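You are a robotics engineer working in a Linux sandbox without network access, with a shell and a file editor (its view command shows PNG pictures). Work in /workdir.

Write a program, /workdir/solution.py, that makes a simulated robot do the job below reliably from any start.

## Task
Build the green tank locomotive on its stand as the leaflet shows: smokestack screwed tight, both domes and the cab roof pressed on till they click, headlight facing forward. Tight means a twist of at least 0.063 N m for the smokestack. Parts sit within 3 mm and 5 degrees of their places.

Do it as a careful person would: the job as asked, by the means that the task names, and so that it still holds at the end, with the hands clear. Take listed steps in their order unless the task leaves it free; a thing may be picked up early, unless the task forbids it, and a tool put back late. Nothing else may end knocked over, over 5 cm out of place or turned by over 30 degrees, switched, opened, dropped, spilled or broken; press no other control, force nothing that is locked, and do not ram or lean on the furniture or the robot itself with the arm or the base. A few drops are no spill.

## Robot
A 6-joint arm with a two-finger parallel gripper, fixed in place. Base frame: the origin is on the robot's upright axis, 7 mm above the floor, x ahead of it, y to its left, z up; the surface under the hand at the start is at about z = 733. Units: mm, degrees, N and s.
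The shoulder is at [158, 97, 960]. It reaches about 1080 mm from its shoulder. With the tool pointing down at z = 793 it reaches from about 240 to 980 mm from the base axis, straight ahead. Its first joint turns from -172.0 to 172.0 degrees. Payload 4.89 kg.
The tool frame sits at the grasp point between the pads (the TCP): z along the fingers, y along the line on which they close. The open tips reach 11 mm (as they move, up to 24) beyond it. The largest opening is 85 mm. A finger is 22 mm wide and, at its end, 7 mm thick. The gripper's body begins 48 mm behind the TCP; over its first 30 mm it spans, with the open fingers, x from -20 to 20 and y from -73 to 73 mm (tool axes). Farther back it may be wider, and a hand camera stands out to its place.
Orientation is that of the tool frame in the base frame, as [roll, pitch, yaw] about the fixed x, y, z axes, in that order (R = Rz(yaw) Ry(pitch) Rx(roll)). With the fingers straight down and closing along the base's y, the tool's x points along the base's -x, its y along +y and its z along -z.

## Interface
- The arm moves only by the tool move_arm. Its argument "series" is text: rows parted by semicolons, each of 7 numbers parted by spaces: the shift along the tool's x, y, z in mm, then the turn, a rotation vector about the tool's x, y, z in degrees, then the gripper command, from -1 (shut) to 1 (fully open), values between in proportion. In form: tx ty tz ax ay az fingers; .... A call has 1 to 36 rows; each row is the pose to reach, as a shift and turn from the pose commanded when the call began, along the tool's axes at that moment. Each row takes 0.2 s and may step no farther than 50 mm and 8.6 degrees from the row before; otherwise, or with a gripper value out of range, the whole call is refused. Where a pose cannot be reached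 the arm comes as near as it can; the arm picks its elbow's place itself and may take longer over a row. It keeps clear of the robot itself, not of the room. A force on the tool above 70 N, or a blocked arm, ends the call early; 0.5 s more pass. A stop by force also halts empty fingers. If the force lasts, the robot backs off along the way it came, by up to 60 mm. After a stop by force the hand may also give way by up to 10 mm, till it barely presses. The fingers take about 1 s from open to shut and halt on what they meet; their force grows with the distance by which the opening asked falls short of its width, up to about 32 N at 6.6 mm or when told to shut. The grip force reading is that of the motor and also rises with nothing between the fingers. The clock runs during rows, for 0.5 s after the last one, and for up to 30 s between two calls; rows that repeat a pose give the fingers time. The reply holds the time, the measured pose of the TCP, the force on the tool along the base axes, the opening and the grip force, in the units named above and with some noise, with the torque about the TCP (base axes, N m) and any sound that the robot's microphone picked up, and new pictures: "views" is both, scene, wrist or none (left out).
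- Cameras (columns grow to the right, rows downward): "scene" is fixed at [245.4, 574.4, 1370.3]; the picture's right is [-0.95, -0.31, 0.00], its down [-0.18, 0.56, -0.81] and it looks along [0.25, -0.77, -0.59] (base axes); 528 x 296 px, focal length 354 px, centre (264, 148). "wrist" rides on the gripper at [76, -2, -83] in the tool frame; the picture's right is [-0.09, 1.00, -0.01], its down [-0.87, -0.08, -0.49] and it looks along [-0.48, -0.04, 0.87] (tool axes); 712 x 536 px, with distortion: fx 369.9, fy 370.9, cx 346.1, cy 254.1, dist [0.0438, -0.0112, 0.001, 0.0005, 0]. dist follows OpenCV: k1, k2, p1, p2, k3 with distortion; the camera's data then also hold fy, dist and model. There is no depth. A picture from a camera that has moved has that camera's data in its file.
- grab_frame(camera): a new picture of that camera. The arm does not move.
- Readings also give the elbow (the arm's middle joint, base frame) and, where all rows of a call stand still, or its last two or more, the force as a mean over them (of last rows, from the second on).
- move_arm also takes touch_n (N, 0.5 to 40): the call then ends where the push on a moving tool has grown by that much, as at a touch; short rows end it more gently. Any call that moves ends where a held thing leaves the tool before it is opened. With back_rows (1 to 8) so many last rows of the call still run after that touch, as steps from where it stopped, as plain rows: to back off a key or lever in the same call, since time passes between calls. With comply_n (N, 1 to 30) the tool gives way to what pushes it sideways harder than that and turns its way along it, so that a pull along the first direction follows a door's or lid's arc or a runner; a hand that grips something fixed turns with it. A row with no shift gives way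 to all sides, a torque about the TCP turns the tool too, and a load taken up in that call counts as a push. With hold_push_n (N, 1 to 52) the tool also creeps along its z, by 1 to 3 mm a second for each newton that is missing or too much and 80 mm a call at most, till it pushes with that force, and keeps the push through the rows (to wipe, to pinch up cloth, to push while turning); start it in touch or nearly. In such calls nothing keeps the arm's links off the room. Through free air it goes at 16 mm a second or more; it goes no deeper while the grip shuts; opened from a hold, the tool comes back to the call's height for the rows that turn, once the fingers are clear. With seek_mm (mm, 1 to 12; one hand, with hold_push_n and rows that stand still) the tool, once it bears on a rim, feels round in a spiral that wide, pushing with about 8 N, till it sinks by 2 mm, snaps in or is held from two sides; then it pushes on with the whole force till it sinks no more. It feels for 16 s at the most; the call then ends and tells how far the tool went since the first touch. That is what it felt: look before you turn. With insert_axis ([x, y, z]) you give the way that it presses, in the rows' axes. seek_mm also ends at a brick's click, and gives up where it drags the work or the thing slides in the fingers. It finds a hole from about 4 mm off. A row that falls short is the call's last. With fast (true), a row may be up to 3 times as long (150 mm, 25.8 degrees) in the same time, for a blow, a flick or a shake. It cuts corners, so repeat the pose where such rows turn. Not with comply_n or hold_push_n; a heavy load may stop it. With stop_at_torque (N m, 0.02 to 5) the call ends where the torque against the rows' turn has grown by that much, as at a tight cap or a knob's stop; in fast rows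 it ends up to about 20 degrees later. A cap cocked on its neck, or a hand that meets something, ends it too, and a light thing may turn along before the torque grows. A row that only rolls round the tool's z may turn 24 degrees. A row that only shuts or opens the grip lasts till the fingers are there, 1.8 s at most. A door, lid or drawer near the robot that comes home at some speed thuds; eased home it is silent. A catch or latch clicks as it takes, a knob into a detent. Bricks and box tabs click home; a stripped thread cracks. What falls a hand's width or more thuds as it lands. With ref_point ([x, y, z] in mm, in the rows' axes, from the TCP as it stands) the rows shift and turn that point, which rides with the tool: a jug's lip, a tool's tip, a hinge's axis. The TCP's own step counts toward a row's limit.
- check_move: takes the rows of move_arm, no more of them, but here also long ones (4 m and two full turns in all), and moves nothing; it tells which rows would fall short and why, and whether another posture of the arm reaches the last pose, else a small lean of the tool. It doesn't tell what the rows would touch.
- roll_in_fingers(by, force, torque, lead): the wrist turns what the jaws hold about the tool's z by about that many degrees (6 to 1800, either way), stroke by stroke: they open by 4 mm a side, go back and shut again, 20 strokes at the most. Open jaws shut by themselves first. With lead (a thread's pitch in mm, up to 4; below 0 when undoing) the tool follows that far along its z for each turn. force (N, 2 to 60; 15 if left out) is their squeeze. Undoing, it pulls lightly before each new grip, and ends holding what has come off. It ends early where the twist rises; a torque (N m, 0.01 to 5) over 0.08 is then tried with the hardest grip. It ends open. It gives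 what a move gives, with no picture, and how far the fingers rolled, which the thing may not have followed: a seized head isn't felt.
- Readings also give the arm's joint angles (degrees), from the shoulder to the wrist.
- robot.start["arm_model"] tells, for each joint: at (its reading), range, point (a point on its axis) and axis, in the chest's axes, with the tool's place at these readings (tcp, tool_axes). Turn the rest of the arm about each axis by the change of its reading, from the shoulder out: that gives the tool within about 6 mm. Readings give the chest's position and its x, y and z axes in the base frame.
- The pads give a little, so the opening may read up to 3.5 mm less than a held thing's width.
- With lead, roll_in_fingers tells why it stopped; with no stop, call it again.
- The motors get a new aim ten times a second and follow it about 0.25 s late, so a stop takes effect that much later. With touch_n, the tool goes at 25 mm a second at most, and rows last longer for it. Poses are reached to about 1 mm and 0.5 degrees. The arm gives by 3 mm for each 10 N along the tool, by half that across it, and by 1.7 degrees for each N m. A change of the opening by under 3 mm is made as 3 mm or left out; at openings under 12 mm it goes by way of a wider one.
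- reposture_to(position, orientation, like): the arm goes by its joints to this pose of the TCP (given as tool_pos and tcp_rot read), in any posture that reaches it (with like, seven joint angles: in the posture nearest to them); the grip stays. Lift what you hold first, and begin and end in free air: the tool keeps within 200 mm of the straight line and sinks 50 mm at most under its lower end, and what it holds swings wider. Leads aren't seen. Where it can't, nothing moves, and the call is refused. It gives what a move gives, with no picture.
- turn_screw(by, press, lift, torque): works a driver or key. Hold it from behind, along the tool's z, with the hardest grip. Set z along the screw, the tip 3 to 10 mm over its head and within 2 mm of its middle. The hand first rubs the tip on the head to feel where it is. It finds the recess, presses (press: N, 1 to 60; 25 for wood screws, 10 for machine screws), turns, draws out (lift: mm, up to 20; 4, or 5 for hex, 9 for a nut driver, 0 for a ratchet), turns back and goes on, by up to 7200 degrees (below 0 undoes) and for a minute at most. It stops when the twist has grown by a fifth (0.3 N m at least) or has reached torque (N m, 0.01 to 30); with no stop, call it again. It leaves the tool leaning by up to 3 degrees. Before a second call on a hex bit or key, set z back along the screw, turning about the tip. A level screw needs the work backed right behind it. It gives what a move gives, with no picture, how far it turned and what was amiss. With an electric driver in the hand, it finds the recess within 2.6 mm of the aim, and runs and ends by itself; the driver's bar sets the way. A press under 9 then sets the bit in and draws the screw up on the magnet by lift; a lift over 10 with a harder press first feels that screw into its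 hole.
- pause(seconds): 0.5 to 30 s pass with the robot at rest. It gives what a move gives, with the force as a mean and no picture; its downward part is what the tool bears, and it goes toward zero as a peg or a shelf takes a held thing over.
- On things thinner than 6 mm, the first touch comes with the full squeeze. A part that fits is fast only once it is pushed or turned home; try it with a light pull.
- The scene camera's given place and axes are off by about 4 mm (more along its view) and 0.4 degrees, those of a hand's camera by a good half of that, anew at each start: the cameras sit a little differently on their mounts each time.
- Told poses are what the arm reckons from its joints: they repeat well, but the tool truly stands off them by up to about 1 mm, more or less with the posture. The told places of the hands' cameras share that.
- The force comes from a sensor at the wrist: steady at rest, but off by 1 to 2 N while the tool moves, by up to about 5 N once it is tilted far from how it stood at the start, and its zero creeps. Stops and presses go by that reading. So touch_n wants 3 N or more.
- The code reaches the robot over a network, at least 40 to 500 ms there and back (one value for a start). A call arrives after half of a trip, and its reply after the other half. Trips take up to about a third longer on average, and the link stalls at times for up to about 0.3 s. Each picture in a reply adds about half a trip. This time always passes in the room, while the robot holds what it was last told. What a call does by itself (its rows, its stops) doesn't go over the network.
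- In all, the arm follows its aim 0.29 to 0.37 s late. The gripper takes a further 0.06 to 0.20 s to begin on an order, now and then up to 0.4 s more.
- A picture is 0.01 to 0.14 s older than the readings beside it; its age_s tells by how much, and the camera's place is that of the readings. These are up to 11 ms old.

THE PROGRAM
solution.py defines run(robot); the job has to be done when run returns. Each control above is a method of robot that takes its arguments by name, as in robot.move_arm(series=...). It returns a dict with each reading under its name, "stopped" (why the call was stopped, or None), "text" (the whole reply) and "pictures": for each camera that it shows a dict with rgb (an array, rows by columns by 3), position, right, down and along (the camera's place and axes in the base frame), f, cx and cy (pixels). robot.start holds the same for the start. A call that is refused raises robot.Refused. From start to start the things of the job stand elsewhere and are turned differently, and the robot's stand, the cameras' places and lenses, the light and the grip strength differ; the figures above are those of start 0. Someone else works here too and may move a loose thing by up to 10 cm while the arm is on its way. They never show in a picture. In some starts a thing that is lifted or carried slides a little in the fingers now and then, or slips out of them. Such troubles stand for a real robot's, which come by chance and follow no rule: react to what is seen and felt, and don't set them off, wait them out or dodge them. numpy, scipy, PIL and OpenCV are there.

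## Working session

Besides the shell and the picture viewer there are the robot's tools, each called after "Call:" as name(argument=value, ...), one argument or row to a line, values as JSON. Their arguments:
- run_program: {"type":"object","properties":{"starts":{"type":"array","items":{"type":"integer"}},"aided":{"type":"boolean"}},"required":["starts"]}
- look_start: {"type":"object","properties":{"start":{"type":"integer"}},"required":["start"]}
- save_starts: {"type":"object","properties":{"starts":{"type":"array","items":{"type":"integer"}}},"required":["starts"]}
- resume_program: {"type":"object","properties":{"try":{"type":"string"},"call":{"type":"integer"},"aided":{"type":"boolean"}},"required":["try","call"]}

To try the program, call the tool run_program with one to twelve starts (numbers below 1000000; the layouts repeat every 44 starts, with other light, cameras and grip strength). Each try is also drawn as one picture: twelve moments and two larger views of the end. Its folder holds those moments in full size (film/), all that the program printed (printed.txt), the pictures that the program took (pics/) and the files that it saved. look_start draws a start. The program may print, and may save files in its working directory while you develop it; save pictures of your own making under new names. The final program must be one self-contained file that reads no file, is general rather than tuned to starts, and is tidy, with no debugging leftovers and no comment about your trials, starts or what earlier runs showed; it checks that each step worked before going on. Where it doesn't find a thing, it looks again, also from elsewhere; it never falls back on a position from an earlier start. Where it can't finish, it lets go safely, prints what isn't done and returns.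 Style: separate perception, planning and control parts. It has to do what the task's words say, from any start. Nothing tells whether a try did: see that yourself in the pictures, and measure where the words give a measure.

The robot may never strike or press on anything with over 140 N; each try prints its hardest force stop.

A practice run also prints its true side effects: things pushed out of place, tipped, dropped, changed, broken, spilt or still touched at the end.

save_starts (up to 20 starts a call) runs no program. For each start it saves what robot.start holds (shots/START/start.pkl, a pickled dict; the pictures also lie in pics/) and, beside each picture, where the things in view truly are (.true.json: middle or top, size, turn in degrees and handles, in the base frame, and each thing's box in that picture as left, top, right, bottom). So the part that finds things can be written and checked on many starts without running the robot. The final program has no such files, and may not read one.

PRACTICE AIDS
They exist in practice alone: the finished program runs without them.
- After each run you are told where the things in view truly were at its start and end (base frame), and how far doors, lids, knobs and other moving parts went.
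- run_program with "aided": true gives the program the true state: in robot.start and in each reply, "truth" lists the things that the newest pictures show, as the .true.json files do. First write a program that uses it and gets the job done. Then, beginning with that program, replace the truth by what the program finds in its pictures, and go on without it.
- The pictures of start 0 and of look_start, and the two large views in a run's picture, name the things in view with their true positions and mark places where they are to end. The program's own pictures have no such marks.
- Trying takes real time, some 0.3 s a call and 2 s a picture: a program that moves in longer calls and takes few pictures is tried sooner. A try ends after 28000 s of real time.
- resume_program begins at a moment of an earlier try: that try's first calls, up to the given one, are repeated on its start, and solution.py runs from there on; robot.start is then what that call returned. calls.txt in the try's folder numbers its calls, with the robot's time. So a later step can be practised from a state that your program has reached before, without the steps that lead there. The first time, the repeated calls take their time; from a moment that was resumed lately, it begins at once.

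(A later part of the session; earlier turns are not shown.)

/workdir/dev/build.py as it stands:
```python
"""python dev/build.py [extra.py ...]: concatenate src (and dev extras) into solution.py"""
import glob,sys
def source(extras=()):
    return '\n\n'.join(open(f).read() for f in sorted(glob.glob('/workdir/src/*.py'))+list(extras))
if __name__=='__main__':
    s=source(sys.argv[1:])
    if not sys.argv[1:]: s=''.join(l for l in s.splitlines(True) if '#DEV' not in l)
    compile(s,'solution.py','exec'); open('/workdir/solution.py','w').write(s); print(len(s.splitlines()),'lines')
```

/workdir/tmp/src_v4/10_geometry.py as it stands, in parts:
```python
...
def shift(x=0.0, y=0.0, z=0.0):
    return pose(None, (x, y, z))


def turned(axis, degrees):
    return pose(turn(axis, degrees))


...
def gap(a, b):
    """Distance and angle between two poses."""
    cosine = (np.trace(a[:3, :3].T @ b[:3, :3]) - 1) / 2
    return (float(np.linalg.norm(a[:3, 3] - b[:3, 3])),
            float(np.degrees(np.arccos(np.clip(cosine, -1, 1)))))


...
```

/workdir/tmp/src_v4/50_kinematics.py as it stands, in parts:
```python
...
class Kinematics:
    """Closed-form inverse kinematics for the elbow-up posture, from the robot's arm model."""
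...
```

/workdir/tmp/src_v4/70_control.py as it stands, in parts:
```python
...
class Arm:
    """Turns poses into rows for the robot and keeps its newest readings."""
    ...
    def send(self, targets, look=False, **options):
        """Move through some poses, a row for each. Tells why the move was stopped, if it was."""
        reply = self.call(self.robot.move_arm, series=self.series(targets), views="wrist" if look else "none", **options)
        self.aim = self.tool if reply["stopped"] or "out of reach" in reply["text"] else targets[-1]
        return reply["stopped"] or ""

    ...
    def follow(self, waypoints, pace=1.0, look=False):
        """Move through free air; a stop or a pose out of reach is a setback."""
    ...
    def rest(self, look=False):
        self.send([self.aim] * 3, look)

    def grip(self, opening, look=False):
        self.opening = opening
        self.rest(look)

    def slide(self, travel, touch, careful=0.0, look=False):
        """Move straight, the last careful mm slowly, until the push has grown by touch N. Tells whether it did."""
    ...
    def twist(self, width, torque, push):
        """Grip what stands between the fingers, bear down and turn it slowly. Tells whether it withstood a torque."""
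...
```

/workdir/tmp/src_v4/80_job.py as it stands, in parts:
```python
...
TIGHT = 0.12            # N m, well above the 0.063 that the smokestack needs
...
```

View /workdir/runs/037_start37/film.png

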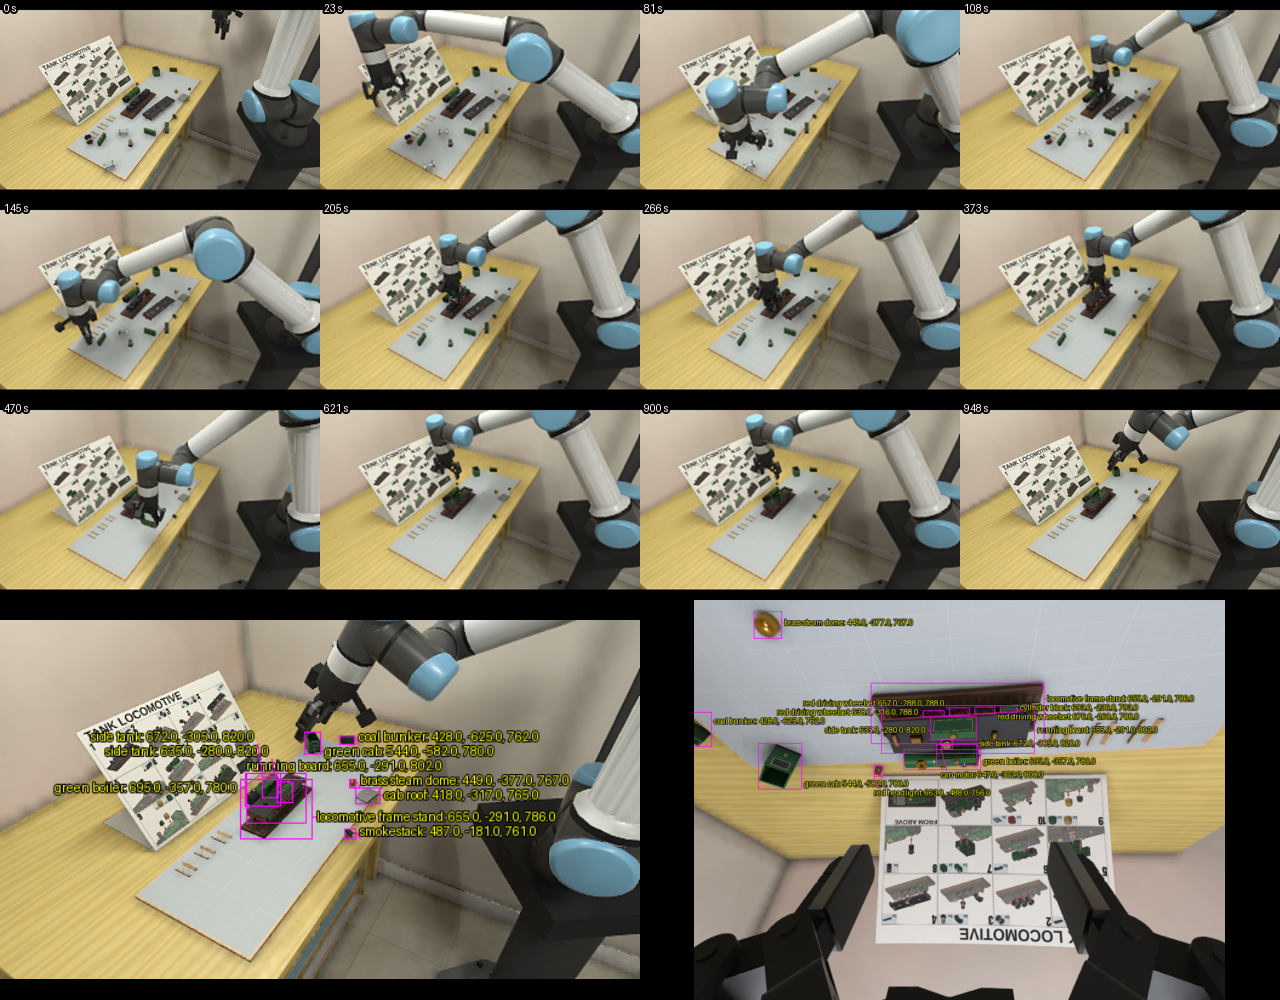

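View /workdir/runs/037_start42/film.png

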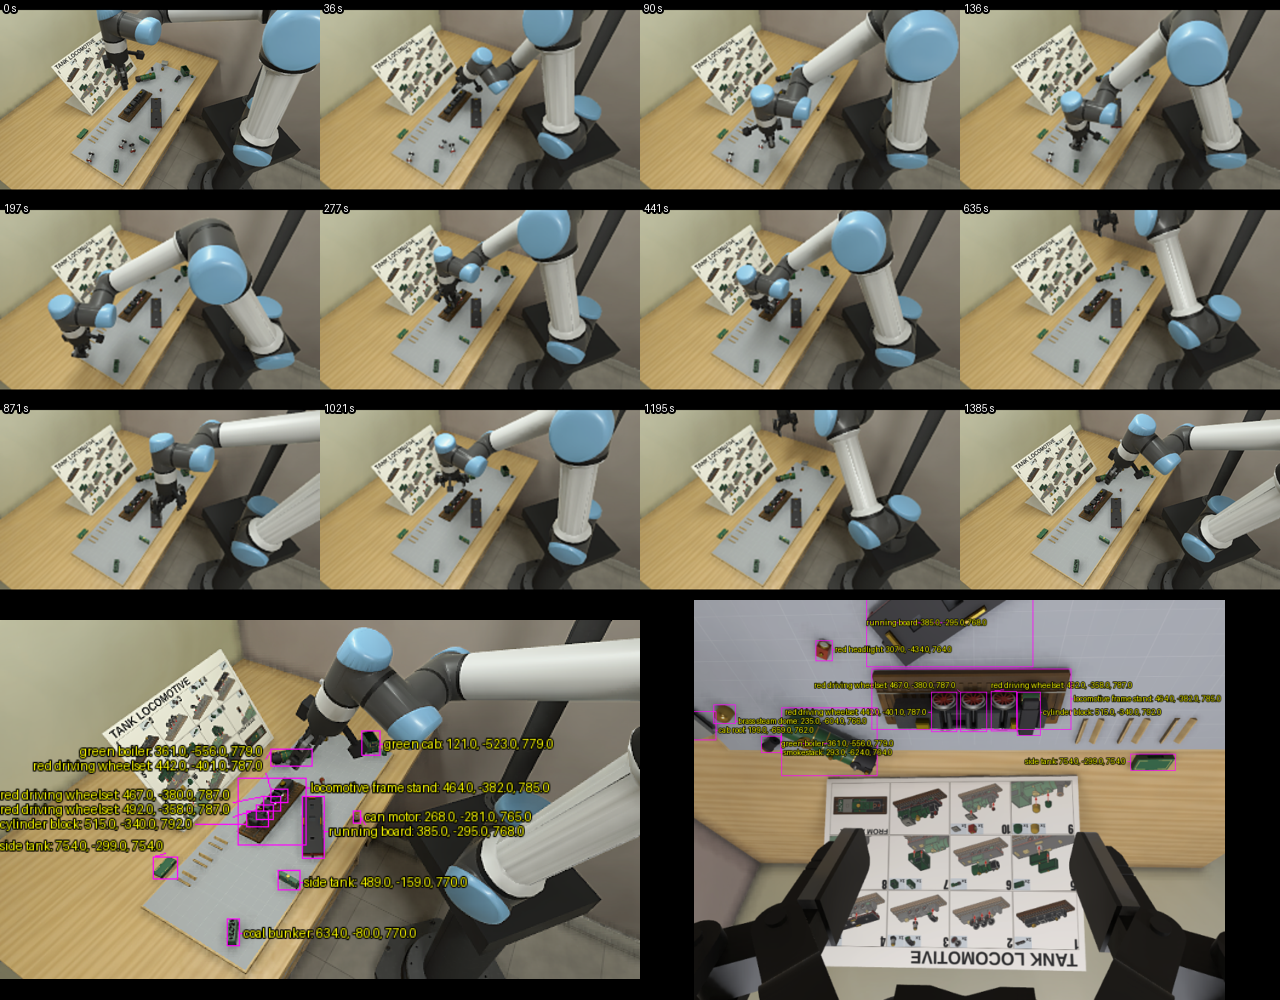

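```bash
cd /workdir && cat src/55_planning.py src/70_control.py
```

```text
# ======================================================================================
# Planning: free ways, viewpoints and grasps
# ======================================================================================

HOUSING_RADIUS = 62.0
MOST_LEAN = 62.0
TALLEST_PART = 50.0
WORK_BOXES = np.array([[(-900, -900, -900), (900, 900, 58)], [(-120, -40, 0), (120, 40, 120)]])


def box_distances(boxes, points):
    """Each point's distance from the nearest of some boxes, along the axis that parts them most."""
    return np.maximum(boxes[:, :1] - points, points - boxes[:, 1:]).max(axis=2).min(axis=0)


def box_corners(boxes):
    return np.concatenate([boxes[:, ends, range(3)] for ends in itertools.product((0, 1), repeat=3)])


def likeliest_spot(catches):
    """Where a hole most likely is, from the expected place, given the points at which a part has caught."""
    spots = grid(*[np.linspace(-2.5, 2.5, 21)] * 2, catches[-1][2]).reshape(-1, 3)
    ruled_out = np.exp(-0.5 * (((spots[:, None] - catches) / (0.7, 0.7, 3)) ** 2).sum(axis=2))
    return spots[(np.exp(-0.5 * (spots[:, :2] ** 2).sum(axis=1)) * (1 - 0.9 * ruled_out).prod(axis=1)).argmax()]


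def on_pads(point, opening):
    """Whether the pads may touch a point that is given in the tool's frame."""
    return abs(point[0]) < PAD_HALF + 3 and point[2] < tip_reach(opening) + 3


@cache
def holds(kind, scale):
    """All ways to hold a part: the tool's poses in the part's frame, the widths and the costs."""
    options = []
    for grip in kind.grips:
        closing, width = AXES[grip.axis], 2 * grip.half[grip.axis] * scale
        patch = scale * np.array(list(itertools.product(np.linspace(-1, 1, 7), repeat=3))) * grip.half
        leans = [0] if grip.axis == kind.spin else np.add.outer((0, 90, 180, 270), (0, 15, 30, 36, 54, 60, 75)).flat
        for side, lean in itertools.product((closing, -closing)[:1 + (kind.turns == 1 or grip.axis == 2)], leans):
            along = turn(closing, lean) @ (X if grip.axis == 2 else -Z)
            rotation = np.column_stack([np.cross(side, along), side, along])
            across, _, deep = (patch @ rotation).T
            rotation = turn(X, grip.roll) @ rotation
            for aside, short in itertools.product((0, 4, -4, 7, -7, 10, -10), (0, 1.5, 3, 5, 7, 9)):
                tip = min(deep.max() + 3.5, 12) - short
                covered = np.mean(ramp(PAD_HALF - abs(across - aside), 0, 2.5) * ramp(tip - deep, 0.3, 2.8))
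                centre = scale * np.array(grip.centre) + rotation @ (aside, 0, tip - tip_reach(width))
                pivots = grip.ledge and on_pads((scale * np.array(grip.ledge) - centre) @ rotation, width)
                if covered > 0.27 and not pivots:
                    options.append((pose(rotation, centre), width,
                                    grip.cost + 6 * (1 - covered) + 0.15 * (abs(aside) + short)))
    return [np.array(column) for column in zip(*options)]


def least_leans(frames, grounds, options, widths):
    """For each hold, the hand's least lean over those of a part's frames that keep the fingertips above the ground."""
    ups, along = frames[:, 2, :3], options[:, :3, 2]
    tips = options[:, :3, 3] + along * np.vectorize(tip_reach)(widths)[:, None]
    clear = carry(frames, tips)[..., 2] - PAD_HALF * abs(ups @ options[:, :3, 0].T) > grounds[:, None]
    return np.degrees(np.arccos(np.clip(np.where(clear, -ups @ along.T, -1).max(axis=0), -1, 1)))


@dataclass
class Stance:
    """The hand at a part: the tool's pose, the part's pose and how far the fingers may open."""
    cost: float = np.inf
    tool: np.ndarray = None
    part: np.ndarray = None
    opening: float = None


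@dataclass
class Transfer:
    """One hold that suits both the place where a part lies and the place where it is to go."""
    width: float
    take: Stance
    leave: Stance


class Planner:
    """Finds poses and ways for the hand that keep clear of all that is known."""

    def __init__(self, start):
        self.kinematics = Kinematics(start)
        self.mount = inverse(tool_pose(start)) @ camera_pose(start["pictures"]["wrist"])
        self.site = None
        self.floor = NOMINAL_SURFACE + 70
        self.failures = []      # poses of the tool that did not work out, and are less readily chosen again

    def gaps(self, boxes, frame, things, mirror=False):
        """The distance from some boxes in a frame to each thing, where that is short, and to the floor."""
        back = inverse(frame)

        def distances(points):
            local = carry(back, points)
            local[:, 1] = abs(local[:, 1]) if mirror else local[:, 1]
            return box_distances(boxes, local)

        corners = box_corners(boxes)
        corners = carry(frame, np.vstack([corners, corners * (1, -1, 1)]) if mirror else corners)
        gaps = [corners[:, 2].min() - self.floor]
        for thing in things:
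            least = max(corners[:, 2].min() - thing.corners[:, 2].max(),
                        distances(thing.centre[None])[0] - thing.body.radius)
            if least < 20:
                least = min(distances(carry(thing.frame, thing.body.wire)).min(),
                            thing.body.distance(carry(inverse(thing.frame), corners)).min())
            gaps.append(least - thing.slack)
        return np.array(gaps)

    def hand_gaps(self, tool, opening, things):
        return self.gaps(hand_boxes(opening), tool, things, mirror=True)

    def arm_fits(self, tool, spare=8.0):
        """Whether the arm reaches a pose, with its wrist above the work and clear of the leaflet."""
        if not self.kinematics.reaches(tool, spare):
            return False
        if self.site is None:
            return True
        housings, leaflet = self.kinematics.solve(tool)[1], self.site.leaflet
        local = self.site.on_board(housings)[0]
        return bool(box_distances(WORK_BOXES, local).min() > HOUSING_RADIUS + spare
                    and abs(local[:, 0]).max() < BOARD_HALF[0] + 138 - spare
                    and leaflet.body.distance(carry(inverse(leaflet.frame), housings)).min() > HOUSING_RADIUS + 7 + spare)

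    def room(self, tool, opening, load=None):
        """The gaps round the hand and its load, a Thing whose frame is given in the tool's."""
        things = self.site.things if self.site else []
        gaps = self.hand_gaps(tool, opening, things)
        if load is None:
            return gaps
        return np.minimum(gaps, self.gaps(load.body.bounds, tool @ load.frame, things) - load.slack)

    def clearance(self, tool, opening):
        return self.room(tool, opening).min() if self.arm_fits(tool) else -np.inf

    def sees(self, tool, point, margin=6.0):
        """Whether the hand's camera has a free line of sight to within a margin of a point."""
        things = [self.site.leaflet, *self.site.model] if self.site else []
        return in_sight(carry(tool, self.mount[:3, 3]), point[None], placed(things), margin)[0]

    def routes(self, start, end, opening, load=None):
        """Lists of waypoints from start to end, the shortest first.

        Away from their ends they pass above any loose part, wherever it may have been put.
        """
        ends = [(tool, self.room(tool, opening, load) - 1) for tool in (start, end)]
        overhead = self.site.board.frame[2, 3] + TALLEST_PART - self.floor if self.site else 0
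        cramped = not self.arm_fits(start)

        def free(a, b):
            distance, roll = gap(a, b)[0], abs(self.kinematics.roll(a) - self.kinematics.roll(b))
            count = math.ceil(max(distance / 15, roll / 8, angle_between(a[:3, 2], b[:3, 2]) / 4, 1))
            for share in np.arange(1, count + 1) / count:
                tool = self.kinematics.between(a, b, share)
                room = self.room(tool, opening, load)
                ways = [(np.linalg.norm(tool[:2, 3] - at[:2, 3]), gaps) for at, gaps in ends]
                if (room.min() < min(12, *(0.7 * gaps.min() + 0.3 * way + min(gaps.min(), 0) for way, gaps in ways))
                        or room[0] < min(overhead, *(gaps[0] + way for way, gaps in ways))
                        or not (self.arm_fits(tool, spare=2) or cramped and gap(tool, start)[0] < 100)):
                    return False
            return True

        if free(start, end):
            yield [end]
        low, high = sorted((start[2, 3], end[2, 3]))
        front = self.site.board.frame[:3, 1] if self.site else -unit(end[:3, 3] * (1, 1, 0))
        heights = [low + rise for rise in (40, 90) if low + rise < high - 20] + [high + rise for rise in (0, 35, 80, 140)]
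        for aside, height in itertools.product((0, 70, -70, 140), heights):
            over = [shift(*(front * aside + Z * max(0, height - tool[2, 3]))) @ tool for tool in (start, end)]
            way = [start, *over, end]
            if all(free(*way[k:k + 2]) for k in (1, 0, 2)):
                yield [b for a, b in zip(way, way[1:]) if max(gap(a, b)) > 0.01]

    def viewpoint(self, target, distance, bearing, slant):
        """The tool's pose for a look at target along a bearing, slanted from straight down."""
        ray = self.mount[:3, :3] @ unit((0, -0.22, 1))
        rotation = turn(Z, bearing) @ DOWN @ turn(Y, math.degrees(math.atan2(-ray[0], ray[2])) - slant)
        return pose(rotation, target - rotation @ (ray * distance + self.mount[:3, 3]))

    def viewpoints(self, target, distance, bearing, slant, margin):
        """Free poses that see to within a margin of the target: for that look, else for ones like it."""
        changes = itertools.product((0, 20, 45, 80, -30), (0, 25, -25, 60, -60, 100, -100, 180), (0, 15, -15, 30))
        for farther, swerve, lean in sorted(changes, key=lambda c: abs(c[0]) + abs(c[1]) + 2 * abs(c[2])):
            tool = self.viewpoint(target, distance + farther, bearing + swerve, slant + lean)
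            if self.clearance(tool, FULL_OPENING) > 10 and self.sees(tool, target, margin):
                yield tool

    def failed(self, tool):
        """How often a pose like this one has led to a setback."""
        return sum(np.less(gap(tool, failure), (12, 20)).all() for failure in self.failures)

    def stance(self, body, frames, hold, width, things, roll, most_lean, limit):
        """The best way, under a cost limit, to have the hand at a part that may lie in several frames."""
        tools = frames @ hold
        leans = np.degrees(np.arccos(np.clip(-tools[:, 2, 2], -1, 1)))
        options = sorted((0.08 * leans[k] + 0.006 * abs(self.kinematics.roll(tools[k]) - roll), k)
                         for k in np.flatnonzero(leans <= most_lean))
        best = Stance(limit)
        softness = np.array([1.0] + [1.0 + 2 * thing.slack for thing in things])
        for cost, k in options:
            if cost >= best.cost:
                break
            tool = tools[k]
            if not (self.arm_fits(tool) and self.arm_fits(shift(z=50) @ tool) and self.arm_fits(tool @ shift(z=-45))):
                continue
            shut = self.hand_gaps(tool, width, things)
            if shut.min() < 0.7:
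                continue
            cost += 0 if self.sees(tool, carry(frames[k], body.centre)) else 2
            cost += 1.5 * self.failed(tool)
            for margin, price in ((16, 0), (8, 0.8)):
                gaps = np.minimum(shut, self.hand_gaps(tool, width + margin, things))
                total = cost + price + 4 * np.exp(-np.maximum(gaps, 0) / softness).sum()
                if (gaps.min() > 0.7 and total < best.cost
                        and self.hand_gaps(tool, width + margin, [Thing(body, frames[k])])[1] > 1):
                    best = Stance(total, tool, frames[k], width + margin)
        return best if best.tool is not None else None

    def transfer(self, part, goals, tool, most_lean=MOST_LEAN, height=0.0):
        """The best hold for bringing a part to one of several frames, or to a height above it; None if none suits."""
        frames = part.frame @ alike(part.kind)
        options, widths, costs = holds(part.kind, self.site.scale)
        leans = [least_leans(side, part.body.lowest(side) - below, options, widths)
                 for side, below in ((frames, 0), (goals, height))]
        bounds = np.where((leans[0] <= MOST_LEAN) & (leans[1] <= most_lean), costs + 0.08 * sum(leans), np.inf)
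        things = [thing for thing in self.site.things if thing is not part]
        best, least = None, 40.0
        for tried, k in enumerate(np.argsort(bounds)):
            if bounds[k] >= least or tried > (400 if best is None else 40):
                break
            take = self.stance(part.body, frames, options[k], widths[k], things, self.kinematics.roll(tool),
                               MOST_LEAN, least - costs[k] - 0.08 * leans[1][k])
            leave = take and self.stance(part.body, shift(z=height) @ goals, options[k], widths[k], things,
                                         self.kinematics.roll(take.tool), most_lean, least - costs[k] - take.cost)
            if leave:
                best, least = Transfer(widths[k], take, leave), costs[k] + take.cost + leave.cost
        return best

    def free_spots(self, part):
        """A few points in the most open stretches of the board."""
        site = self.site
        spots = grid(np.arange(-330, 331, 15), np.arange(-45, 170, 15), 0).reshape(-1, 3)
        spots = carry(site.board.frame, spots * site.scale)
        crowd = np.vstack([carry(thing.frame, thing.body.wire) for thing in site.things if thing is not part])
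        room = cKDTree(crowd[:, :2]).query(spots[:, :2])[0] - part.body.radius
        reach = np.linalg.norm((spots - self.kinematics.origin)[:, :2], axis=1)
        worth = np.minimum(room, 60) - 0.03 * np.linalg.norm(spots - part.centre, axis=1) - 0.06 * abs(reach - 540)
        for _ in range(6):
            spot = spots[worth.argmax()]
            worth[np.linalg.norm(spots - spot, axis=1) < 60] = -np.inf
            yield spot

    def can_right(self, body, frame):
        """Whether the hand has room to come, leaning, from the top of a part that lies on its side."""
        tool = pose(turn(Z, heading(frame[:3, 2])) @ DOWN @ turn(Y, 57), carry(frame, body.centre))
        return self.clearance(tool @ shift(z=-45), 40) > 3

    def places(self, part, ups):
        return np.array([shift(*spot) @ turned(Z, angle) @ resting(part.body, up)
                         for spot in self.free_spots(part) for angle in range(0, 360, 30) for up in ups])

    def to_any(self, part, places, tool):
        """A transfer to one of some places; the part is let go a little above it if the fingers reach below it."""
        plans = (self.transfer(part, places, tool, height=height) for height in (0, 3, 6, 8, 11))
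        return next(filter(None, plans), None)

    def regrasp(self, part, tool):
        """A transfer to an open spot: upright if that can be done, else so that it can be righted there."""
        plan = self.to_any(part, self.places(part, [Z]), tool)
        if plan is None:
            sides = [place @ alike(part.kind)[::max(1, part.kind.turns // 4)]
                     for place in self.places(part, [up for up in part.kind.rests if not up[2]])
                     if self.can_right(part.body, place)]
            plan = self.to_any(part, np.concatenate(sides), tool) if sides else None
        return plan

    def clear_round(self, part, tool):
        """A loose neighbour that may keep the hand from a part, and a transfer that takes it away; or None."""
        def distance(thing):
            return np.linalg.norm(thing.centre - part.centre) - thing.body.radius - part.body.radius

        for thing in sorted(self.site.loose, key=distance):
            if thing is not part and distance(thing) < 45 and (plan := self.regrasp(thing, tool)):
                return thing, plan
        return None

    def rough_hold(self, part, tool):
        """An upright stance at which the fingers can close on a small part, whichever way it is turned; or None."""
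        opening, things = 2 * part.body.radius + 6, [thing for thing in self.site.things if thing is not part]
        if opening > FULL_OPENING:
            return None
        foot = np.append(part.centre[:2], part.body.lowest(part.frame) + 3 + tip_reach(0))
        stances = []
        for angle, aside in itertools.product(range(0, 360, 10), (0, 3, -3, 6, -6, 9, -9)):
            option = pose(turn(Z, angle) @ DOWN, foot) @ shift(aside)
            room = min(self.hand_gaps(option, width, things).min() for width in (0, opening))
            if room > 0.7 and self.arm_fits(option):
                roll = abs(self.kinematics.roll(option) - self.kinematics.roll(tool))
                stances.append(Stance(0.3 * abs(aside) + 0.006 * roll - room + 1.5 * self.failed(option),
                                      option, part.frame, opening))
        return min(stances, key=lambda stance: stance.cost, default=None)

    def way_out(self, load, width, tool):
        """A stance for putting down what the hand holds, upright if possible; or None."""
        part = Thing(load.body, tool @ load.frame, load.kind)
        for up in (Z, *load.kind.rests):
            turns = alike(load.kind) if load.kind.spin == 1 or up is not Z else np.eye(4)[None]
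            frames = (self.places(part, [up])[:, None] @ turns).reshape(-1, 4, 4)
            stance = self.stance(load.body, shift(z=1) @ frames, inverse(load.frame), width, self.site.things,
                                 self.kinematics.roll(tool), MOST_LEAN, 40)
            if stance:
                return stance
        return None

    def above(self, point, opening, tool):
        """Upright poses of the tool at a point, those with the most room and the least turning first."""
        tools = [pose(turn(Z, angle) @ DOWN, point) for angle in range(0, 360, 15)]
        costs = [0.01 * abs(self.kinematics.roll(option) - self.kinematics.roll(tool))
                 - min(self.clearance(option, opening), 8) for option in tools]
        return [tools[k] for k in np.argsort(costs) if np.isfinite(costs[k])]
# ======================================================================================
# Control: moving the arm and the fingers
# ======================================================================================

class Setback(Exception):
    """A step did not work out; the job takes a new look and tries again."""


class Arm:
    """Turns poses into rows for the robot and keeps its newest readings."""

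    ROW_MM, ROW_DEGREES, ROWS = 42.0, 7.6, 36

    def __init__(self, robot, kinematics):
        self.robot, self.kinematics = robot, kinematics
        self.opening = FULL_OPENING
        self.reading = robot.start
        self.aim = self.tool    # the commanded pose, round which the tool's own scatters a little
        self.sounds = []

    @property
    def tool(self):
        return tool_pose(self.reading)

    @property
    def width(self):
        return self.reading["width"]

    @property
    def force(self):
        return np.array(self.reading["ft_force"])

    @property
    def holding(self):
        """Whether something keeps the fingers from closing as far as they were told."""
        return self.width > self.opening + 2.5

    def heard(self, *words):
        return any(word in sound for sound in self.sounds for word in words)

    def series(self, targets):
        back, rows, previous = inverse(self.aim), [], np.zeros(3)
        grip = float(np.clip(2 * self.opening / FULL_OPENING - 1, -1, 1))
        for step in back @ np.array(targets):
            short = turn_vector(step[:3, :3])
            previous = min((short, short - 360 * unit(short)), key=lambda v: np.linalg.norm(v - previous))
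            rows.append(" ".join(f"{v:.3f}" for v in (*step[:3, 3], *previous, grip)))
        return ";".join(rows)

    def call(self, control, **arguments):
        try:
            self.reading = control(**arguments)
        except self.robot.Refused as refusal:
            raise Setback(f"the robot refused a move ({refusal})") from refusal
        self.sounds.append(str(self.reading.get("heard", "")))
        return self.reading

    def send(self, targets, look=False, **options):
        """Move through some poses, a row for each. Tells why the move was stopped, if it was."""
        reply = self.call(self.robot.move_arm, series=self.series(targets), views="wrist" if look else "none", **options)
        self.aim = self.tool if reply["stopped"] or "out of reach" in reply["text"] else targets[-1]
        return reply["stopped"] or ""

    def leg(self, a, b, pace=1.0, settle=True):
        """Rows from a to b, slowing down at the end if the tool is to come to rest there."""
        fine = [self.kinematics.between(a, b, share) for share in np.linspace(0, 1, 9)]
        steps = np.array([gap(p, q) for p, q in zip(fine, fine[1:])]).max(axis=0) * 8
        rows = max(steps[0] / self.ROW_MM, steps[1] / self.ROW_DEGREES) / pace
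        weights = np.ones(max(1, math.ceil(rows)))
        if settle and rows * pace > 0.3:
            weights = np.append(np.ones(max(1, math.ceil(rows - 0.5))), [0.4, 0.1])
        return [self.kinematics.between(a, b, s) for s in np.cumsum(weights) / weights.sum()]

    def rows(self, waypoints, pace=1.0):
        stops = [self.aim, *waypoints]
        return [row for a, b in zip(stops, stops[1:]) for row in self.leg(a, b, pace)]

    def can_follow(self, waypoints):
        """Ask the robot whether it would reach every pose on the way."""
        rows = self.rows(waypoints)
        rows = rows[::-1][::math.ceil(len(rows) / self.ROWS)][::-1]
        try:
            return "short" not in self.robot.check_move(series=self.series(rows))["text"]
        except self.robot.Refused:
            return False

    def follow(self, waypoints, pace=1.0, look=False):
        """Move through free air; a stop or a pose out of reach is a setback."""
        rows = self.rows(waypoints, pace) + [waypoints[-1]]
        while rows:
            count = len(rows) if len(rows) <= self.ROWS else min(self.ROWS - 1, len(rows) - 5)
            batch, rows = rows[:count], rows[count:]
            stopped = self.send(batch + batch[-1:] * bool(rows), look and not rows)
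            distance, angle = gap(self.tool, batch[-1])
            trust = 0.2 if distance < 1.3 and angle < 0.7 else 1.0
            self.aim = nudged(self.aim, trust * step_between(self.aim, self.tool), self.aim[:3, 3])
            if stopped or distance > 8 or angle > 2.5:
                raise Setback(f"the arm fell short of its aim ({stopped})")
            if rows:
                rows = self.leg(self.aim, rows[0], settle=False) + rows[1:]

    def rest(self, look=False):
        self.send([self.aim] * 3, look)

    def grip(self, opening, look=False):
        self.opening = opening
        self.rest(look)

    def slide(self, travel, touch, careful=0.0, look=False):
        """Move straight, the last careful mm slowly, until the push has grown by touch N. Tells whether it did."""
        start, length, way = self.aim, float(np.linalg.norm(travel)), unit(travel)
        brisk = max(length - careful, 0)
        marks = np.linspace(0, brisk, min(math.ceil(brisk / 4.5), self.ROWS // 2) + 1)[1:]
        slow = min(math.ceil((length - brisk) / 1.2), self.ROWS - 1 - len(marks))
        marks = [*marks, *np.linspace(brisk, length, slow + 1)[1:], length]
        stopped = self.send([shift(*way * mark) @ start for mark in marks], look, touch_n=touch)
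        if "row's line" in stopped:
            self.aim = shift(*way * ((self.tool - start)[:3, 3] @ way)) @ start
        return bool(stopped)

    def sink(self, height, touch, careful=60.0):
        """Go straight down toward a height until the push has grown by touch N."""
        return self.slide(Z * (height - self.aim[2, 3]), touch, careful)

    def hop(self, point):
        """Lift a little and move across to just above a point."""
        over = pose(self.aim[:3, :3], point + 3 * Z)
        self.send([shift(z=3) @ self.aim] * 2 + [over] * 2)

    def roll(self, degrees, force, torque, lead):
        """Spin what stands between the fingers, until the twist rises to a torque."""
        self.call(self.robot.roll_in_fingers, by=degrees, force=force, torque=torque, lead=lead)
        self.opening, self.aim = self.width, self.tool

    def twist(self, width, torque, push):
        """Grip what stands between the fingers, bear down and turn it slowly. Tells whether it withstood a torque."""
        start, opening = self.aim, self.opening
        self.grip(width)
        rows = [start @ turned(Z, 0.7 * max(0, row)) for row in range(-3, self.ROWS - 3)]
        withstood = self.holding and "torque grew" in self.send(rows, hold_push_n=push, stop_at_torque=torque)
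        log('  twisted', self.width, gap(start, self.tool), self.reading['stopped'], self.reading['ft_torque'], self.force)  #DEV
        self.grip(opening)
        self.follow([self.aim @ shift(z=-9)])
        self.follow([start @ shift(z=-5), start])
        return withstood
```

```bash
cd /workdir && python dev/build.py dev/record.py; sed -n 335,400p runs/037_start36/calls.txt | tr '\n' ';'; cat dev/mkstate.py
```

```text
2585 lines
335 984.7 s check_move;336 989.5 s move_arm;337 990.7 s check_move;338 992.9 s move_arm;339 994.6 s move_arm;340 996.8 s move_arm;341 1034.9 s roll_in_fingers;342 1036.9 s move_arm;343 1045.2 s move_arm;344 1047.4 s move_arm;345 1048.9 s move_arm;346 1051.3 s move_arm;347 1081.0 s roll_in_fingers;348 1083.0 s move_arm;349 1091.2 s move_arm;350 1093.4 s move_arm;351 1094.8 s move_arm;352 1097.2 s move_arm;353 1120.2 s roll_in_fingers;354 1122.3 s move_arm;355 1131.7 s move_arm;356 1133.9 s move_arm;357 1135.4 s move_arm;358 1137.0 s move_arm;359 1140.4 s move_arm;360 1140.8 s check_move;361 1145.3 s move_arm;362 1145.9 s check_move;363 1150.7 s move_arm;364 1151.9 s check_move;365 1154.1 s move_arm;366 1155.8 s move_arm;367 1158.0 s move_arm;368 1169.6 s roll_in_fingers;369 1171.6 s move_arm;370 1181.5 s move_arm;371 1183.9 s move_arm;372 1185.3 s move_arm;373 1187.0 s move_arm;374 1190.4 s move_arm;375 1190.8 s check_move;376 1196.3 s move_arm;377 1196.9 s check_move;378 1201.7 s move_arm;379 1202.9 s check_move;380 1205.1 s move_arm;381 1206.8 s move_arm;382 1209.0 s move_arm;383 1220.9 s roll_in_fingers;384 1223.0 s move_arm;385 1232.4 s move_arm;386 1234.7 s move_arm;387 1236.1 s move_arm;388 1237.7 s move_arm;389 1241.1 s move_arm;390 1241.6 s check_move;391 1247.1 s move_arm;392 1247.7 s check_move;393 1252.5 s move_arm;394 1253.8 s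 check_move;395 1258.8 s move_arm;396 1259.4 s check_move;397 1264.7 s move_arm;398 1267.3 s check_move;399 1269.4 s move_arm;400 1271.0 s move_arm;"""python dev/mkstate.py run from to: a state file for resuming at a later call of the same step (no loose parts known)"""
import sys; sys.path.insert(0,'/workdir/dev')
from env import *
rn,a,b=sys.argv[1],int(sys.argv[2]),int(sys.argv[3]); r=load(rn)[b]; d=pickle.load(open(f'/workdir/runs/{rn}/state_{a}.pkl','rb'))
d.update(t=r['time_s'],pos=r['tool_pos'],loose=[],opening=r['width']); pickle.dump(d,open(f'/workdir/runs/{rn}/state_{b}.pkl','wb'))
```

```bash
cd /workdir && cat > solution.py <<'E'
def run(robot):
    print(robot.start["text"][:900])
E
for s in 32 33 34 35 38 39 40 41 43; do python - <<E
L=[l.split() for l in open('runs/037_start$s/calls.txt') if l[0].isdigit()]
print($s,[(L[i][0],round(float(L[i][1])-float(L[i-1][1]),1),round(float(L[i+2][1])-float(L[i+1][1]),1)) for i in range(len(L)) if 'roll' in L[i][3]])
E
done; grep -h "rolled\|twisted" runs/032_start*/log.txt | cut -c1-230 | tail -30
```

```text
32 [('303', 39.6, 8.0), ('309', 37.7, 6.0)]
33 [('295', 41.1, 8.1), ('301', 31.3, 8.1), ('307', 21.8, 8.6)]
34 [('311', 39.1, 8.1), ('317', 29.9, 8.4), ('323', 11.8, 2.9)]
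35 [('473', 42.1, 8.0), ('479', 36.3, 6.8)]
38 [('370', 38.9, 8.2), ('376', 30.2, 8.1), ('382', 24.5, 6.8)]
39 [('378', 40.3, 8.0), ('384', 31.3, 8.0), ('390', 12.9, 2.1)]
40 [('337', 43.6, 8.1), ('343', 31.4, 8.0), ('349', 22.7, 6.8)]
41 [('319', 40.1, 8.2), ('325', 33.1, 8.3), ('331', 21.4, 9.3)]
43 [('409', 40.0, 8.2), ('415', 30.4, 8.2), ('430', 15.2, 5.4)]
  rolled None 480.0 [ 0.03 -0.84 -0.74] 
  twisted 14.8 [ 0.47 22.1 ] None [0.1, 0.11, 0.02] [-1.9  1.7 11.3]
  rolled the twist at the wrist rose to the torque asked for 269.0 [ 1.13 -1.04 -0.34] 
  twisted 14.8 [1.   8.11] stopped in row 18: the torque grew by the amount asked; the commanded pose is now the measured one [0.08, 0.0, 0.1] [-0.2 -0.2  0.3]
  rolled None 480.0 [-0.09 -0.75 -0.63] 
  twisted 15.0 [ 0.5 22.5] None [-0.17, 0.06, -0.01] [-1.2  0.5 11.9]
  rolled the twist at the wrist rose to the torque asked for 436.0 [ 0.01 -1.15  3.47] 
  twisted 15.7 [0.22 0.32] stopped in row 7: the torque grew by the amount asked; the commanded pose is now the measured one [-0.07, 0.01, 0.0] [0.4 0.2 0.7]
  rolled None 480.0 [-0.23  0.19 -0.06] 
  twisted 16.0 [ 0.73 21.8 ] None [0.08, 0.07, 0.02] [-0.4  3.7 11.6]
  rolled the twist at the wrist rose to the torque asked for 385.0 [-0.33 -0.01  0.34] 
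  twisted 15.6 [ 0.51 13.5 ] stopped in row 25: the torque grew by the amount asked; the commanded pose is now the measured one [-0.03, 0.08, 0.04] [0.4 0.3 0.8]
  rolled None 480.0 [-0.3   0.34 -0.5 ] 
  twisted 14.8 [ 0.51 22.2 ] None [0.15, -0.09, 0.02] [-0.8  0.4 12.4]
  rolled None 480.0 [-0.5  -1.06  0.8 ] 
  twisted 15.2 [ 0.3  22.31] None [0.09, -0.13, 0.01] [-1.9  1.2 12.2]
  rolled the twist at the wrist rose to the torque asked for 65.0 [ 0.1  -0.76  1.7 ] 
  twisted 14.8 [ 0.5 15.8] stopped in row 28: the torque grew by the amount asked; the commanded pose is now the measured one [0.03, -0.09, 0.03] [-0.7 -0.3  0. ]
  rolled None 480.0 [-0.25 -0.95 -0.12] 
  twisted 15.6 [ 0.57 22.4 ] None [-0.2, -0.09, -0.01] [-0.7  1.  10.8]
  rolled None 480.0 [ 0.25 -1.35  1.28] 
  twisted 15.6 [ 0.44 22.4 ] None [0.03, -0.16, -0.01] [-0.5  2.4 11.3]
  rolled the twist at the wrist rose to the torque asked for 126.0 [-0.05 -1.45  1.58] 
  twisted 16.1 [ 0.85 13.4 ] stopped in row 25: the torque grew by the amount asked; the commanded pose is now the measured one [-0.09, -0.13, 0.02] [-0.8  0.7 -0.1]
  rolled None 480.0 [ 0.02  0.05 -0.73] 
  twisted 15.2 [ 0.51 22.3 ] None [-0.04, -0.01, -0.01] [-1.1 -1.2 12.2]
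  rolled None 480.0 [ 0.52  0.75 -0.83] 
  twisted 15.2 [ 0.59 22.2 ] None [-0.07, -0.11, 0.0] [-1.   1.1 12.7]
  rolled the twist at the wrist rose to the torque asked for 231.0 [ 0.92 -0.05  0.97] 
  twisted 15.6 [ 0.83 12.6 ] stopped in row 24: the torque grew by the amount asked; the commanded pose is now the measured one [-0.1, 0.04, -0.03] [-0.3  0.1  1.6]
```

Call:
resume_program(
  try="037_start36",
  call=355,
)

```text
start 36: the program ran to its end; ended at 1132 s after 0 calls; force stops 0; side effects: tank loco boiler is still touched; tank loco stack is still touched; picture: runs/038_start36/film.png
truly, at the start (base frame, mm): red driving wheelset middle [340.0, -431.0, 755.0], turned -13.0 degrees; red driving wheelset middle [555.0, -488.0, 755.0], turned -4.0 degrees; red driving wheelset middle [743.0, -342.0, 751.0], turned -130.0 degrees; can motor middle [722.0, -208.0, 758.0], turned -173.0 degrees; cylinder block middle [607.0, -253.0, 751.0], turned 33.0 degrees; running board middle [486.0, -227.0, 752.0], turned 39.0 degrees; side tank middle [635.0, -139.0, 754.0], turned -109.0 degrees; side tank middle [362.0, -306.0, 754.0], turned 158.0 degrees; green boiler middle [326.0, -642.0, 763.0], turned -107.0 degrees; green cab middle [96.0, -522.0, 761.0], turned 83.0 degrees; coal bunker middle [193.0, -521.0, 754.0], turned -15.0 degrees; red headlight middle [177.0, -679.0, 748.0], turned 17.0 degrees; cab roof middle [254.0, -471.0, 749.0], turned 157.0 degrees; smokestack middle [613.0, -493.0, 740.0], turned -158.0 degrees; green sand dome middle [273.0, -626.0, 749.0], turned -156.0 degrees; brass steam dome middle [134.0, -582.0, 751.0], turned 91.0 degrees
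truly, at the end (base frame, mm): cylinder block middle [517.0, -406.0, 776.0], turned 44.0 degrees; running board middle [468.0, -452.0, 786.0], turned -137.0 degrees; side tank middle [452.0, -437.0, 803.0], turned -138.0 degrees; side tank middle [482.0, -469.0, 803.0], turned -136.0 degrees; green boiler middle [485.0, -434.0, 812.0], turned -138.0 degrees; green cab middle [429.0, -488.0, 812.0], turned 43.0 degrees; coal bunker middle [408.0, -508.0, 803.0], turned 43.0 degrees; cab roof middle [254.0, -471.0, 749.0], turned 157.0 degrees; smokestack middle [512.0, -410.0, 837.0], turned -109.0 degrees; green sand dome middle [273.0, -627.0, 749.0], turned -156.0 degrees; brass steam dome middle [134.0, -582.0, 751.0], turned 91.0 degrees; locomotive frame stand middle [468.0, -452.0, 769.0], turned -137.0 degrees; tank locomotive kit board middle [436.0, -417.0, 740.0], turned -136.0 degrees; tank locomotive leaflet middle [659.0, -614.0, 866.0], turned -140.0 degrees
time_s: 1131.7
tool_pos: [511.7, -410.5, 856.4]
tcp_rot: [-180.0, -0.8, 84.9]
ft_force: [2.1, -1.9, 10.0]
ft_torque: [0.14, 0.18, 0.09]
width: 14.8
finger_force: 18.3
joint angles: [-55.1, 26.4, 0.0, 101.6, 127.3, 89.5, 40.0]
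elbow: [174.0, -150.9, 1341.2]
joints allow a turn about the tool's z of: [130.0, -210.0]
chest position: [-0.3, 0.1, 959.9]
chest axes: [[1.0, 0.0, 0.0001], [0.0, 1.0, -0.0001], [-0.0001, 0.0001, 1.0]]
```

```bash
cd /workdir && cat > dev/exp_twist.py <<'E'
def log(*a): print(*a)
np.set_printoptions(precision=2,suppress=True)
class Spy:
    def __init__(s,r): s.r=r; s.Refused=r.Refused; s.start=r.start
    def __getattr__(s,n):
        def f(**k):
            q=getattr(s.r,n)(**k); print(n,*[q.get(x) for x in('time_s','tool_pos','tcp_rot','ft_force','ft_torque','width','finger_force','stopped','heard')],[l for l in q['text'].splitlines() if l.split(':')[0] not in q or 'note' in l][:3]); return q
        return f
def run(robot):
    import pickle
    print(robot.start['tool_pos'],robot.start['tcp_rot'],robot.start.get('stopped'))
    k=Kinematics(robot.start)
    arm=Arm(Spy(robot),k); arm.opening=arm.width
    for _ in range(2):
        try: print(arm.twist(15.5-8,TIGHT,12))
        except Setback as e: print(e)
E
python dev/build.py dev/exp_twist.py
```

```text
2539 lines
```

Call:
resume_program(
  try="037_start36",
  call=353,
)

```text
start 36: the program ran to its end; ended at 1153 s after 8 calls; force stops 0; side effects: the hand isn't clear of tank loco stack; picture: runs/039_start36/film.png
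truly, at the start (base frame, mm): red driving wheelset middle [340.0, -431.0, 755.0], turned -13.0 degrees; red driving wheelset middle [555.0, -488.0, 755.0], turned -4.0 degrees; red driving wheelset middle [743.0, -342.0, 751.0], turned -130.0 degrees; can motor middle [722.0, -208.0, 758.0], turned -173.0 degrees; cylinder block middle [607.0, -253.0, 751.0], turned 33.0 degrees; running board middle [486.0, -227.0, 752.0], turned 39.0 degrees; side tank middle [635.0, -139.0, 754.0], turned -109.0 degrees; side tank middle [362.0, -306.0, 754.0], turned 158.0 degrees; green boiler middle [326.0, -642.0, 763.0], turned -107.0 degrees; green cab middle [96.0, -522.0, 761.0], turned 83.0 degrees; coal bunker middle [193.0, -521.0, 754.0], turned -15.0 degrees; red headlight middle [177.0, -679.0, 748.0], turned 17.0 degrees; cab roof middle [254.0, -471.0, 749.0], turned 157.0 degrees; smokestack middle [613.0, -493.0, 740.0], turned -158.0 degrees; green sand dome middle [273.0, -626.0, 749.0], turned -156.0 degrees; brass steam dome middle [134.0, -582.0, 751.0], turned 91.0 degrees
truly, at the end (base frame, mm): running board middle [468.0, -452.0, 786.0], turned -137.0 degrees; side tank middle [452.0, -437.0, 803.0], turned -138.0 degrees; side tank middle [482.0, -469.0, 803.0], turned -136.0 degrees; green boiler middle [485.0, -434.0, 812.0], turned -138.0 degrees; green cab middle [429.0, -488.0, 812.0], turned 43.0 degrees; coal bunker middle [408.0, -508.0, 803.0], turned 43.0 degrees; cab roof middle [254.0, -471.0, 749.0], turned 157.0 degrees; smokestack middle [512.0, -410.0, 837.0], turned -112.0 degrees; brass steam dome middle [134.0, -582.0, 751.0], turned 91.0 degrees; locomotive frame stand middle [468.0, -452.0, 769.0], turned -137.0 degrees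; tank locomotive kit board middle [436.0, -417.0, 740.0], turned -136.0 degrees; tank locomotive leaflet middle [659.0, -614.0, 866.0], turned -140.0 degrees
[511.6, -410.1, 861.0] [-179.9, -1.0, 107.1] the twist at the wrist rose to the torque asked for
move_arm 1122.3 [511.6, -410.1, 861.0] [-179.9, -1.0, 107.1] [0.4, 0.4, 1.5] [-0.05, 0.07, 0.0] 15.1 19.2 None None []
move_arm 1131.7 [512.3, -410.6, 856.4] [-179.7, -0.6, 85.2] [0.3, -1.4, 10.2] [0.15, 0.12, 0.08] 14.8 18.5 None None []
  twisted 14.8 (4.679743582719048, 21.901717970927468) None [0.15, 0.12, 0.08] [ 0.3 -1.4 10.2]
move_arm 1133.9 [512.2, -410.6, 856.4] [-179.7, -0.6, 85.2] [1.1, -0.4, 1.4] [0.06, 0.14, -0.01] 22.9 0.0 None None []
move_arm 1135.4 [512.3, -410.5, 860.6] [-179.7, -0.6, 84.7] [0.5, -0.3, 1.4] [0.04, 0.07, -0.02] 22.9 0.0 None None []
the arm fell short of its aim ()
move_arm 1138.0 [512.3, -410.5, 861.5] [-179.8, -0.6, 84.7] [0.5, -0.5, 0.9] [0.09, 0.08, -0.01] 14.8 19.0 None None []
move_arm 1149.0 [511.9, -410.4, 854.7] [-179.6, -0.7, 62.6] [1.7, -1.7, 10.3] [0.06, 0.06, 0.0] 15.1 19.4 None None []
  twisted 15.1 (5.914389233048475, 22.09931241447765) None [0.06, 0.06, 0.0] [ 1.7 -1.7 10.3]
move_arm 1151.3 [511.9, -410.3, 854.7] [-179.6, -0.7, 62.6] [0.6, -0.3, 2.1] [0.04, 0.09, -0.01] 22.9 0.0 None None []
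move_arm 1152.7 [511.9, -410.3, 860.0] [-179.1, -0.5, 62.6] [0.8, -0.5, 0.7] [0.08, 0.12, -0.02] 22.9 0.1 None None []
the arm fell short of its aim ()
```

```bash
cd /workdir && python - <<'E'
import glob,re,numpy as np
D={}
for f in glob.glob('runs/0[23]*/log.txt'):
    v=[float(l.split()[3]) for l in open(f) if l.startswith('  grip')]
    if v: D.setdefault(int(f.split('start')[1].split('/')[0]),[]).extend(v)
print(sorted((round(float(np.median(v))),k) for k,v in D.items()))
E
grep -h "twisted" runs/0[23]*/log.txt | grep -v None | sed 's/: the torque.*one//' | cut -c1-110 | tail -45
cat > dev/exp_twist.py <<'E'
def log(*a): print(*a)
np.set_printoptions(precision=2,suppress=True)
def run(robot):
    arm=Arm(robot,Kinematics(robot.start)); arm.opening=arm.width; start=arm.aim; op=arm.width
    def tq(n=3):
        v=[]
        for _ in range(n): arm.rest(); v.append(arm.reading['ft_torque'][2])
        return v
    for w,push in ((7.5,0),(0,0),(0,3),(0,6),(7.5,6)):
        arm.grip(w); ff=arm.reading['finger_force']; a=tq()
        rows=[start @ turned(Z, 0.7 * max(0, row)) for row in range(-3, 33)]
        st=arm.send(rows,stop_at_torque=0.12,**(dict(hold_push_n=push) if push else {})); r=arm.reading; g=gap(start,arm.tool); arm.aim=arm.tool
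        b=[r['ft_torque'][2]]+tq(); arm.grip(op); c=tq()
        print(w,push,ff,st[:30],np.array(g),r['ft_force'],a,b,c,arm.sounds[-8:].count('None'))
        arm.slide(start[:3,3]-arm.aim[:3,3]+5*Z,15); arm.aim=arm.tool; arm.follow([start@shift(z=-5),start])
    print(arm.reading['text'])
E
python dev/build.py dev/exp_twist.py
```

```text
[(28, 11), (30, 16), (31, 0), (36, 20), (37, 21), (37, 25), (38, 30), (40, 17), (42, 10), (44, 29), (44, 31), (46, 6), (48, 5), (48, 19), (49, 9), (53, 15), (53, 18), (55, 8), (55, 22), (57, 2), (62, 28), (67, 3), (67, 14), (67, 27), (70, 1), (71, 13), (73, 24), (77, 7), (86, 4), (88, 23), (91, 26), (93, 12)]
  twisted 14.5 [ 0.51 10.9 ] stopped in row 18 [0.2, 0.05, 0.06]
  twisted 14.7 [ 0.5 20.3] stopped in row 30 [-0.01, -0.08, 0.0]
  twisted 15.7 [0.22 0.91] stopped in row 4 [-0.06, 0.0, -0.02]
  twisted 16.0 [0.57 5.5 ] stopped in row 11 [0.12, 0.07, 0.01]
  twisted 15.2 [ 0.6 10.4] stopped in row 17 [-0.04, 0.03, -0.01]
  twisted 15.5 [0.5  5.72] stopped in row 9 [-0.08, 0.01, 0.08]
  twisted 14.8 [0.1 2.1] stopped in row 5 [0.1, 0.07, 0.02]
  twisted 15.1 [0.33 8.  ] stopped in row 14 [-0.01, 0.0, 0.06]
  twisted 15.7 [ 0.36 14.5 ] stopped in row 27 [0.01, -0.11, -0.05] [-0.8  0.   1.9]
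  twisted 15.2 [0.46 9.91] stopped in row 21 [-0.02, -0.09, 0.02] [-0.4 -0.2  0.7]
  twisted 15.7 [ 0.61 10.7 ] stopped in row 22 [0.01, -0.13, 0.01] [-1.3 -0.2  2.6]
  twisted 14.7 [0.78 4.92] stopped in row 12 [0.04, -0.14, 0.04] [-0.5 -0.2  1.5]
  twisted 14.3 [0.1  0.64] stopped in row 7 [0.11, -0.12, 0.01] [-0.9 -0.6  0.9]
  twisted 14.8 [0.37 2.31] stopped in row 10 [0.09, 0.0, 0.02] [-0.1 -0.6  1.5]
  twisted 14.8 [0.93 9.7 ] stopped in row 20 [-0.06, 0.03, 0.01] [0.  0.2 1.1]
  twisted 14.8 [0.5 9.7] stopped in row 20 [0.26, -0.15, 0.0] [-1.3 -1.5  0.6]
  twisted 14.9 [ 1.06 11.41] stopped in row 22 [0.02, -0.02, -0.01] [ 0.2 -0.4  0.2]
  twisted 15.5 [ 0.81 15.5 ] stopped in row 28 [-0.01, 0.11, 0.07] [ 0.8 -0.4  0.4]
  twisted 15.5 [ 0.79 11.11] stopped in row 23 [0.05, -0.08, 0.06] [-0.8 -0.7 -0.4]
  twisted 15.1 [ 0.83 15.1 ] stopped in row 28 [0.06, -0.15, 0.09] [-0.6 -0.7  0. ]
  twisted 15.2 [ 0.64 14.1 ] stopped in row 27 [0.05, -0.02, 0.0] [ 0.  -0.3  1.6]
  twisted 15.2 [ 0.94 15.  ] stopped in row 27 [-0.06, -0.11, 0.04] [-1.2  0.3  0.4]
  twisted 16.0 [ 1.35 13.91] stopped in row 27 [0.13, 0.11, 0.02] [ 0.7 -0.8  1.8]
  twisted 15.2 [ 0.63 12.5 ] stopped in row 25 [-0.15, -0.05, 0.12] [-0.3  1.7  1.7]
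  twisted 15.7 [ 0.99 10.6 ] stopped in row 22 [0.01, 0.08, 0.02] [ 0.8 -0.4  1.2]
  twisted 15.1 [ 0.86 20.1 ] stopped in row 35 [0.11, -0.04, -0.04] [-0.8 -0.8  0.5]
  twisted 15.7 [ 0.24 10.91] stopped in row 21 [-0.07, -0.12, 0.0] [-1.  -0.1  0.8]
  twisted 15.2 [ 1.   12.59] stopped in row 24 [-0.07, -0.01, -0.01] [0.1 0.7 1.9]
  twisted 14.8 [1.   8.11] stopped in row 18 [0.08, 0.0, 0.1] [-0.2 -0.2  0.3]
  twisted 15.7 [0.22 0.32] stopped in row 7 [-0.07, 0.01, 0.0] [0.4 0.2 0.7]
  twisted 15.6 [ 0.51 13.5 ] stopped in row 25 [-0.03, 0.08, 0.04] [0.4 0.3 0.8]
  twisted 14.8 [ 0.5 15.8] stopped in row 28 [0.03, -0.09, 0.03] [-0.7 -0.3  0. ]
  twisted 16.1 [ 0.85 13.4 ] stopped in row 25 [-0.09, -0.13, 0.02] [-0.8  0.7 -0.1]
  twisted 15.6 [ 0.83 12.6 ] stopped in row 24 [-0.1, 0.04, -0.03] [-0.3  0.1  1.6]
  twisted 15.2 [ 1.48 21.6 ] stopped in row 36 [-0.03, 0.05, 0.02] [0.6 0.3 1.2]
  twisted 14.8 [0.86 7.5 ] stopped in row 17 [0.12, 0.07, -0.04] [ 0.3 -0.5  0.6]
2539 lines
```

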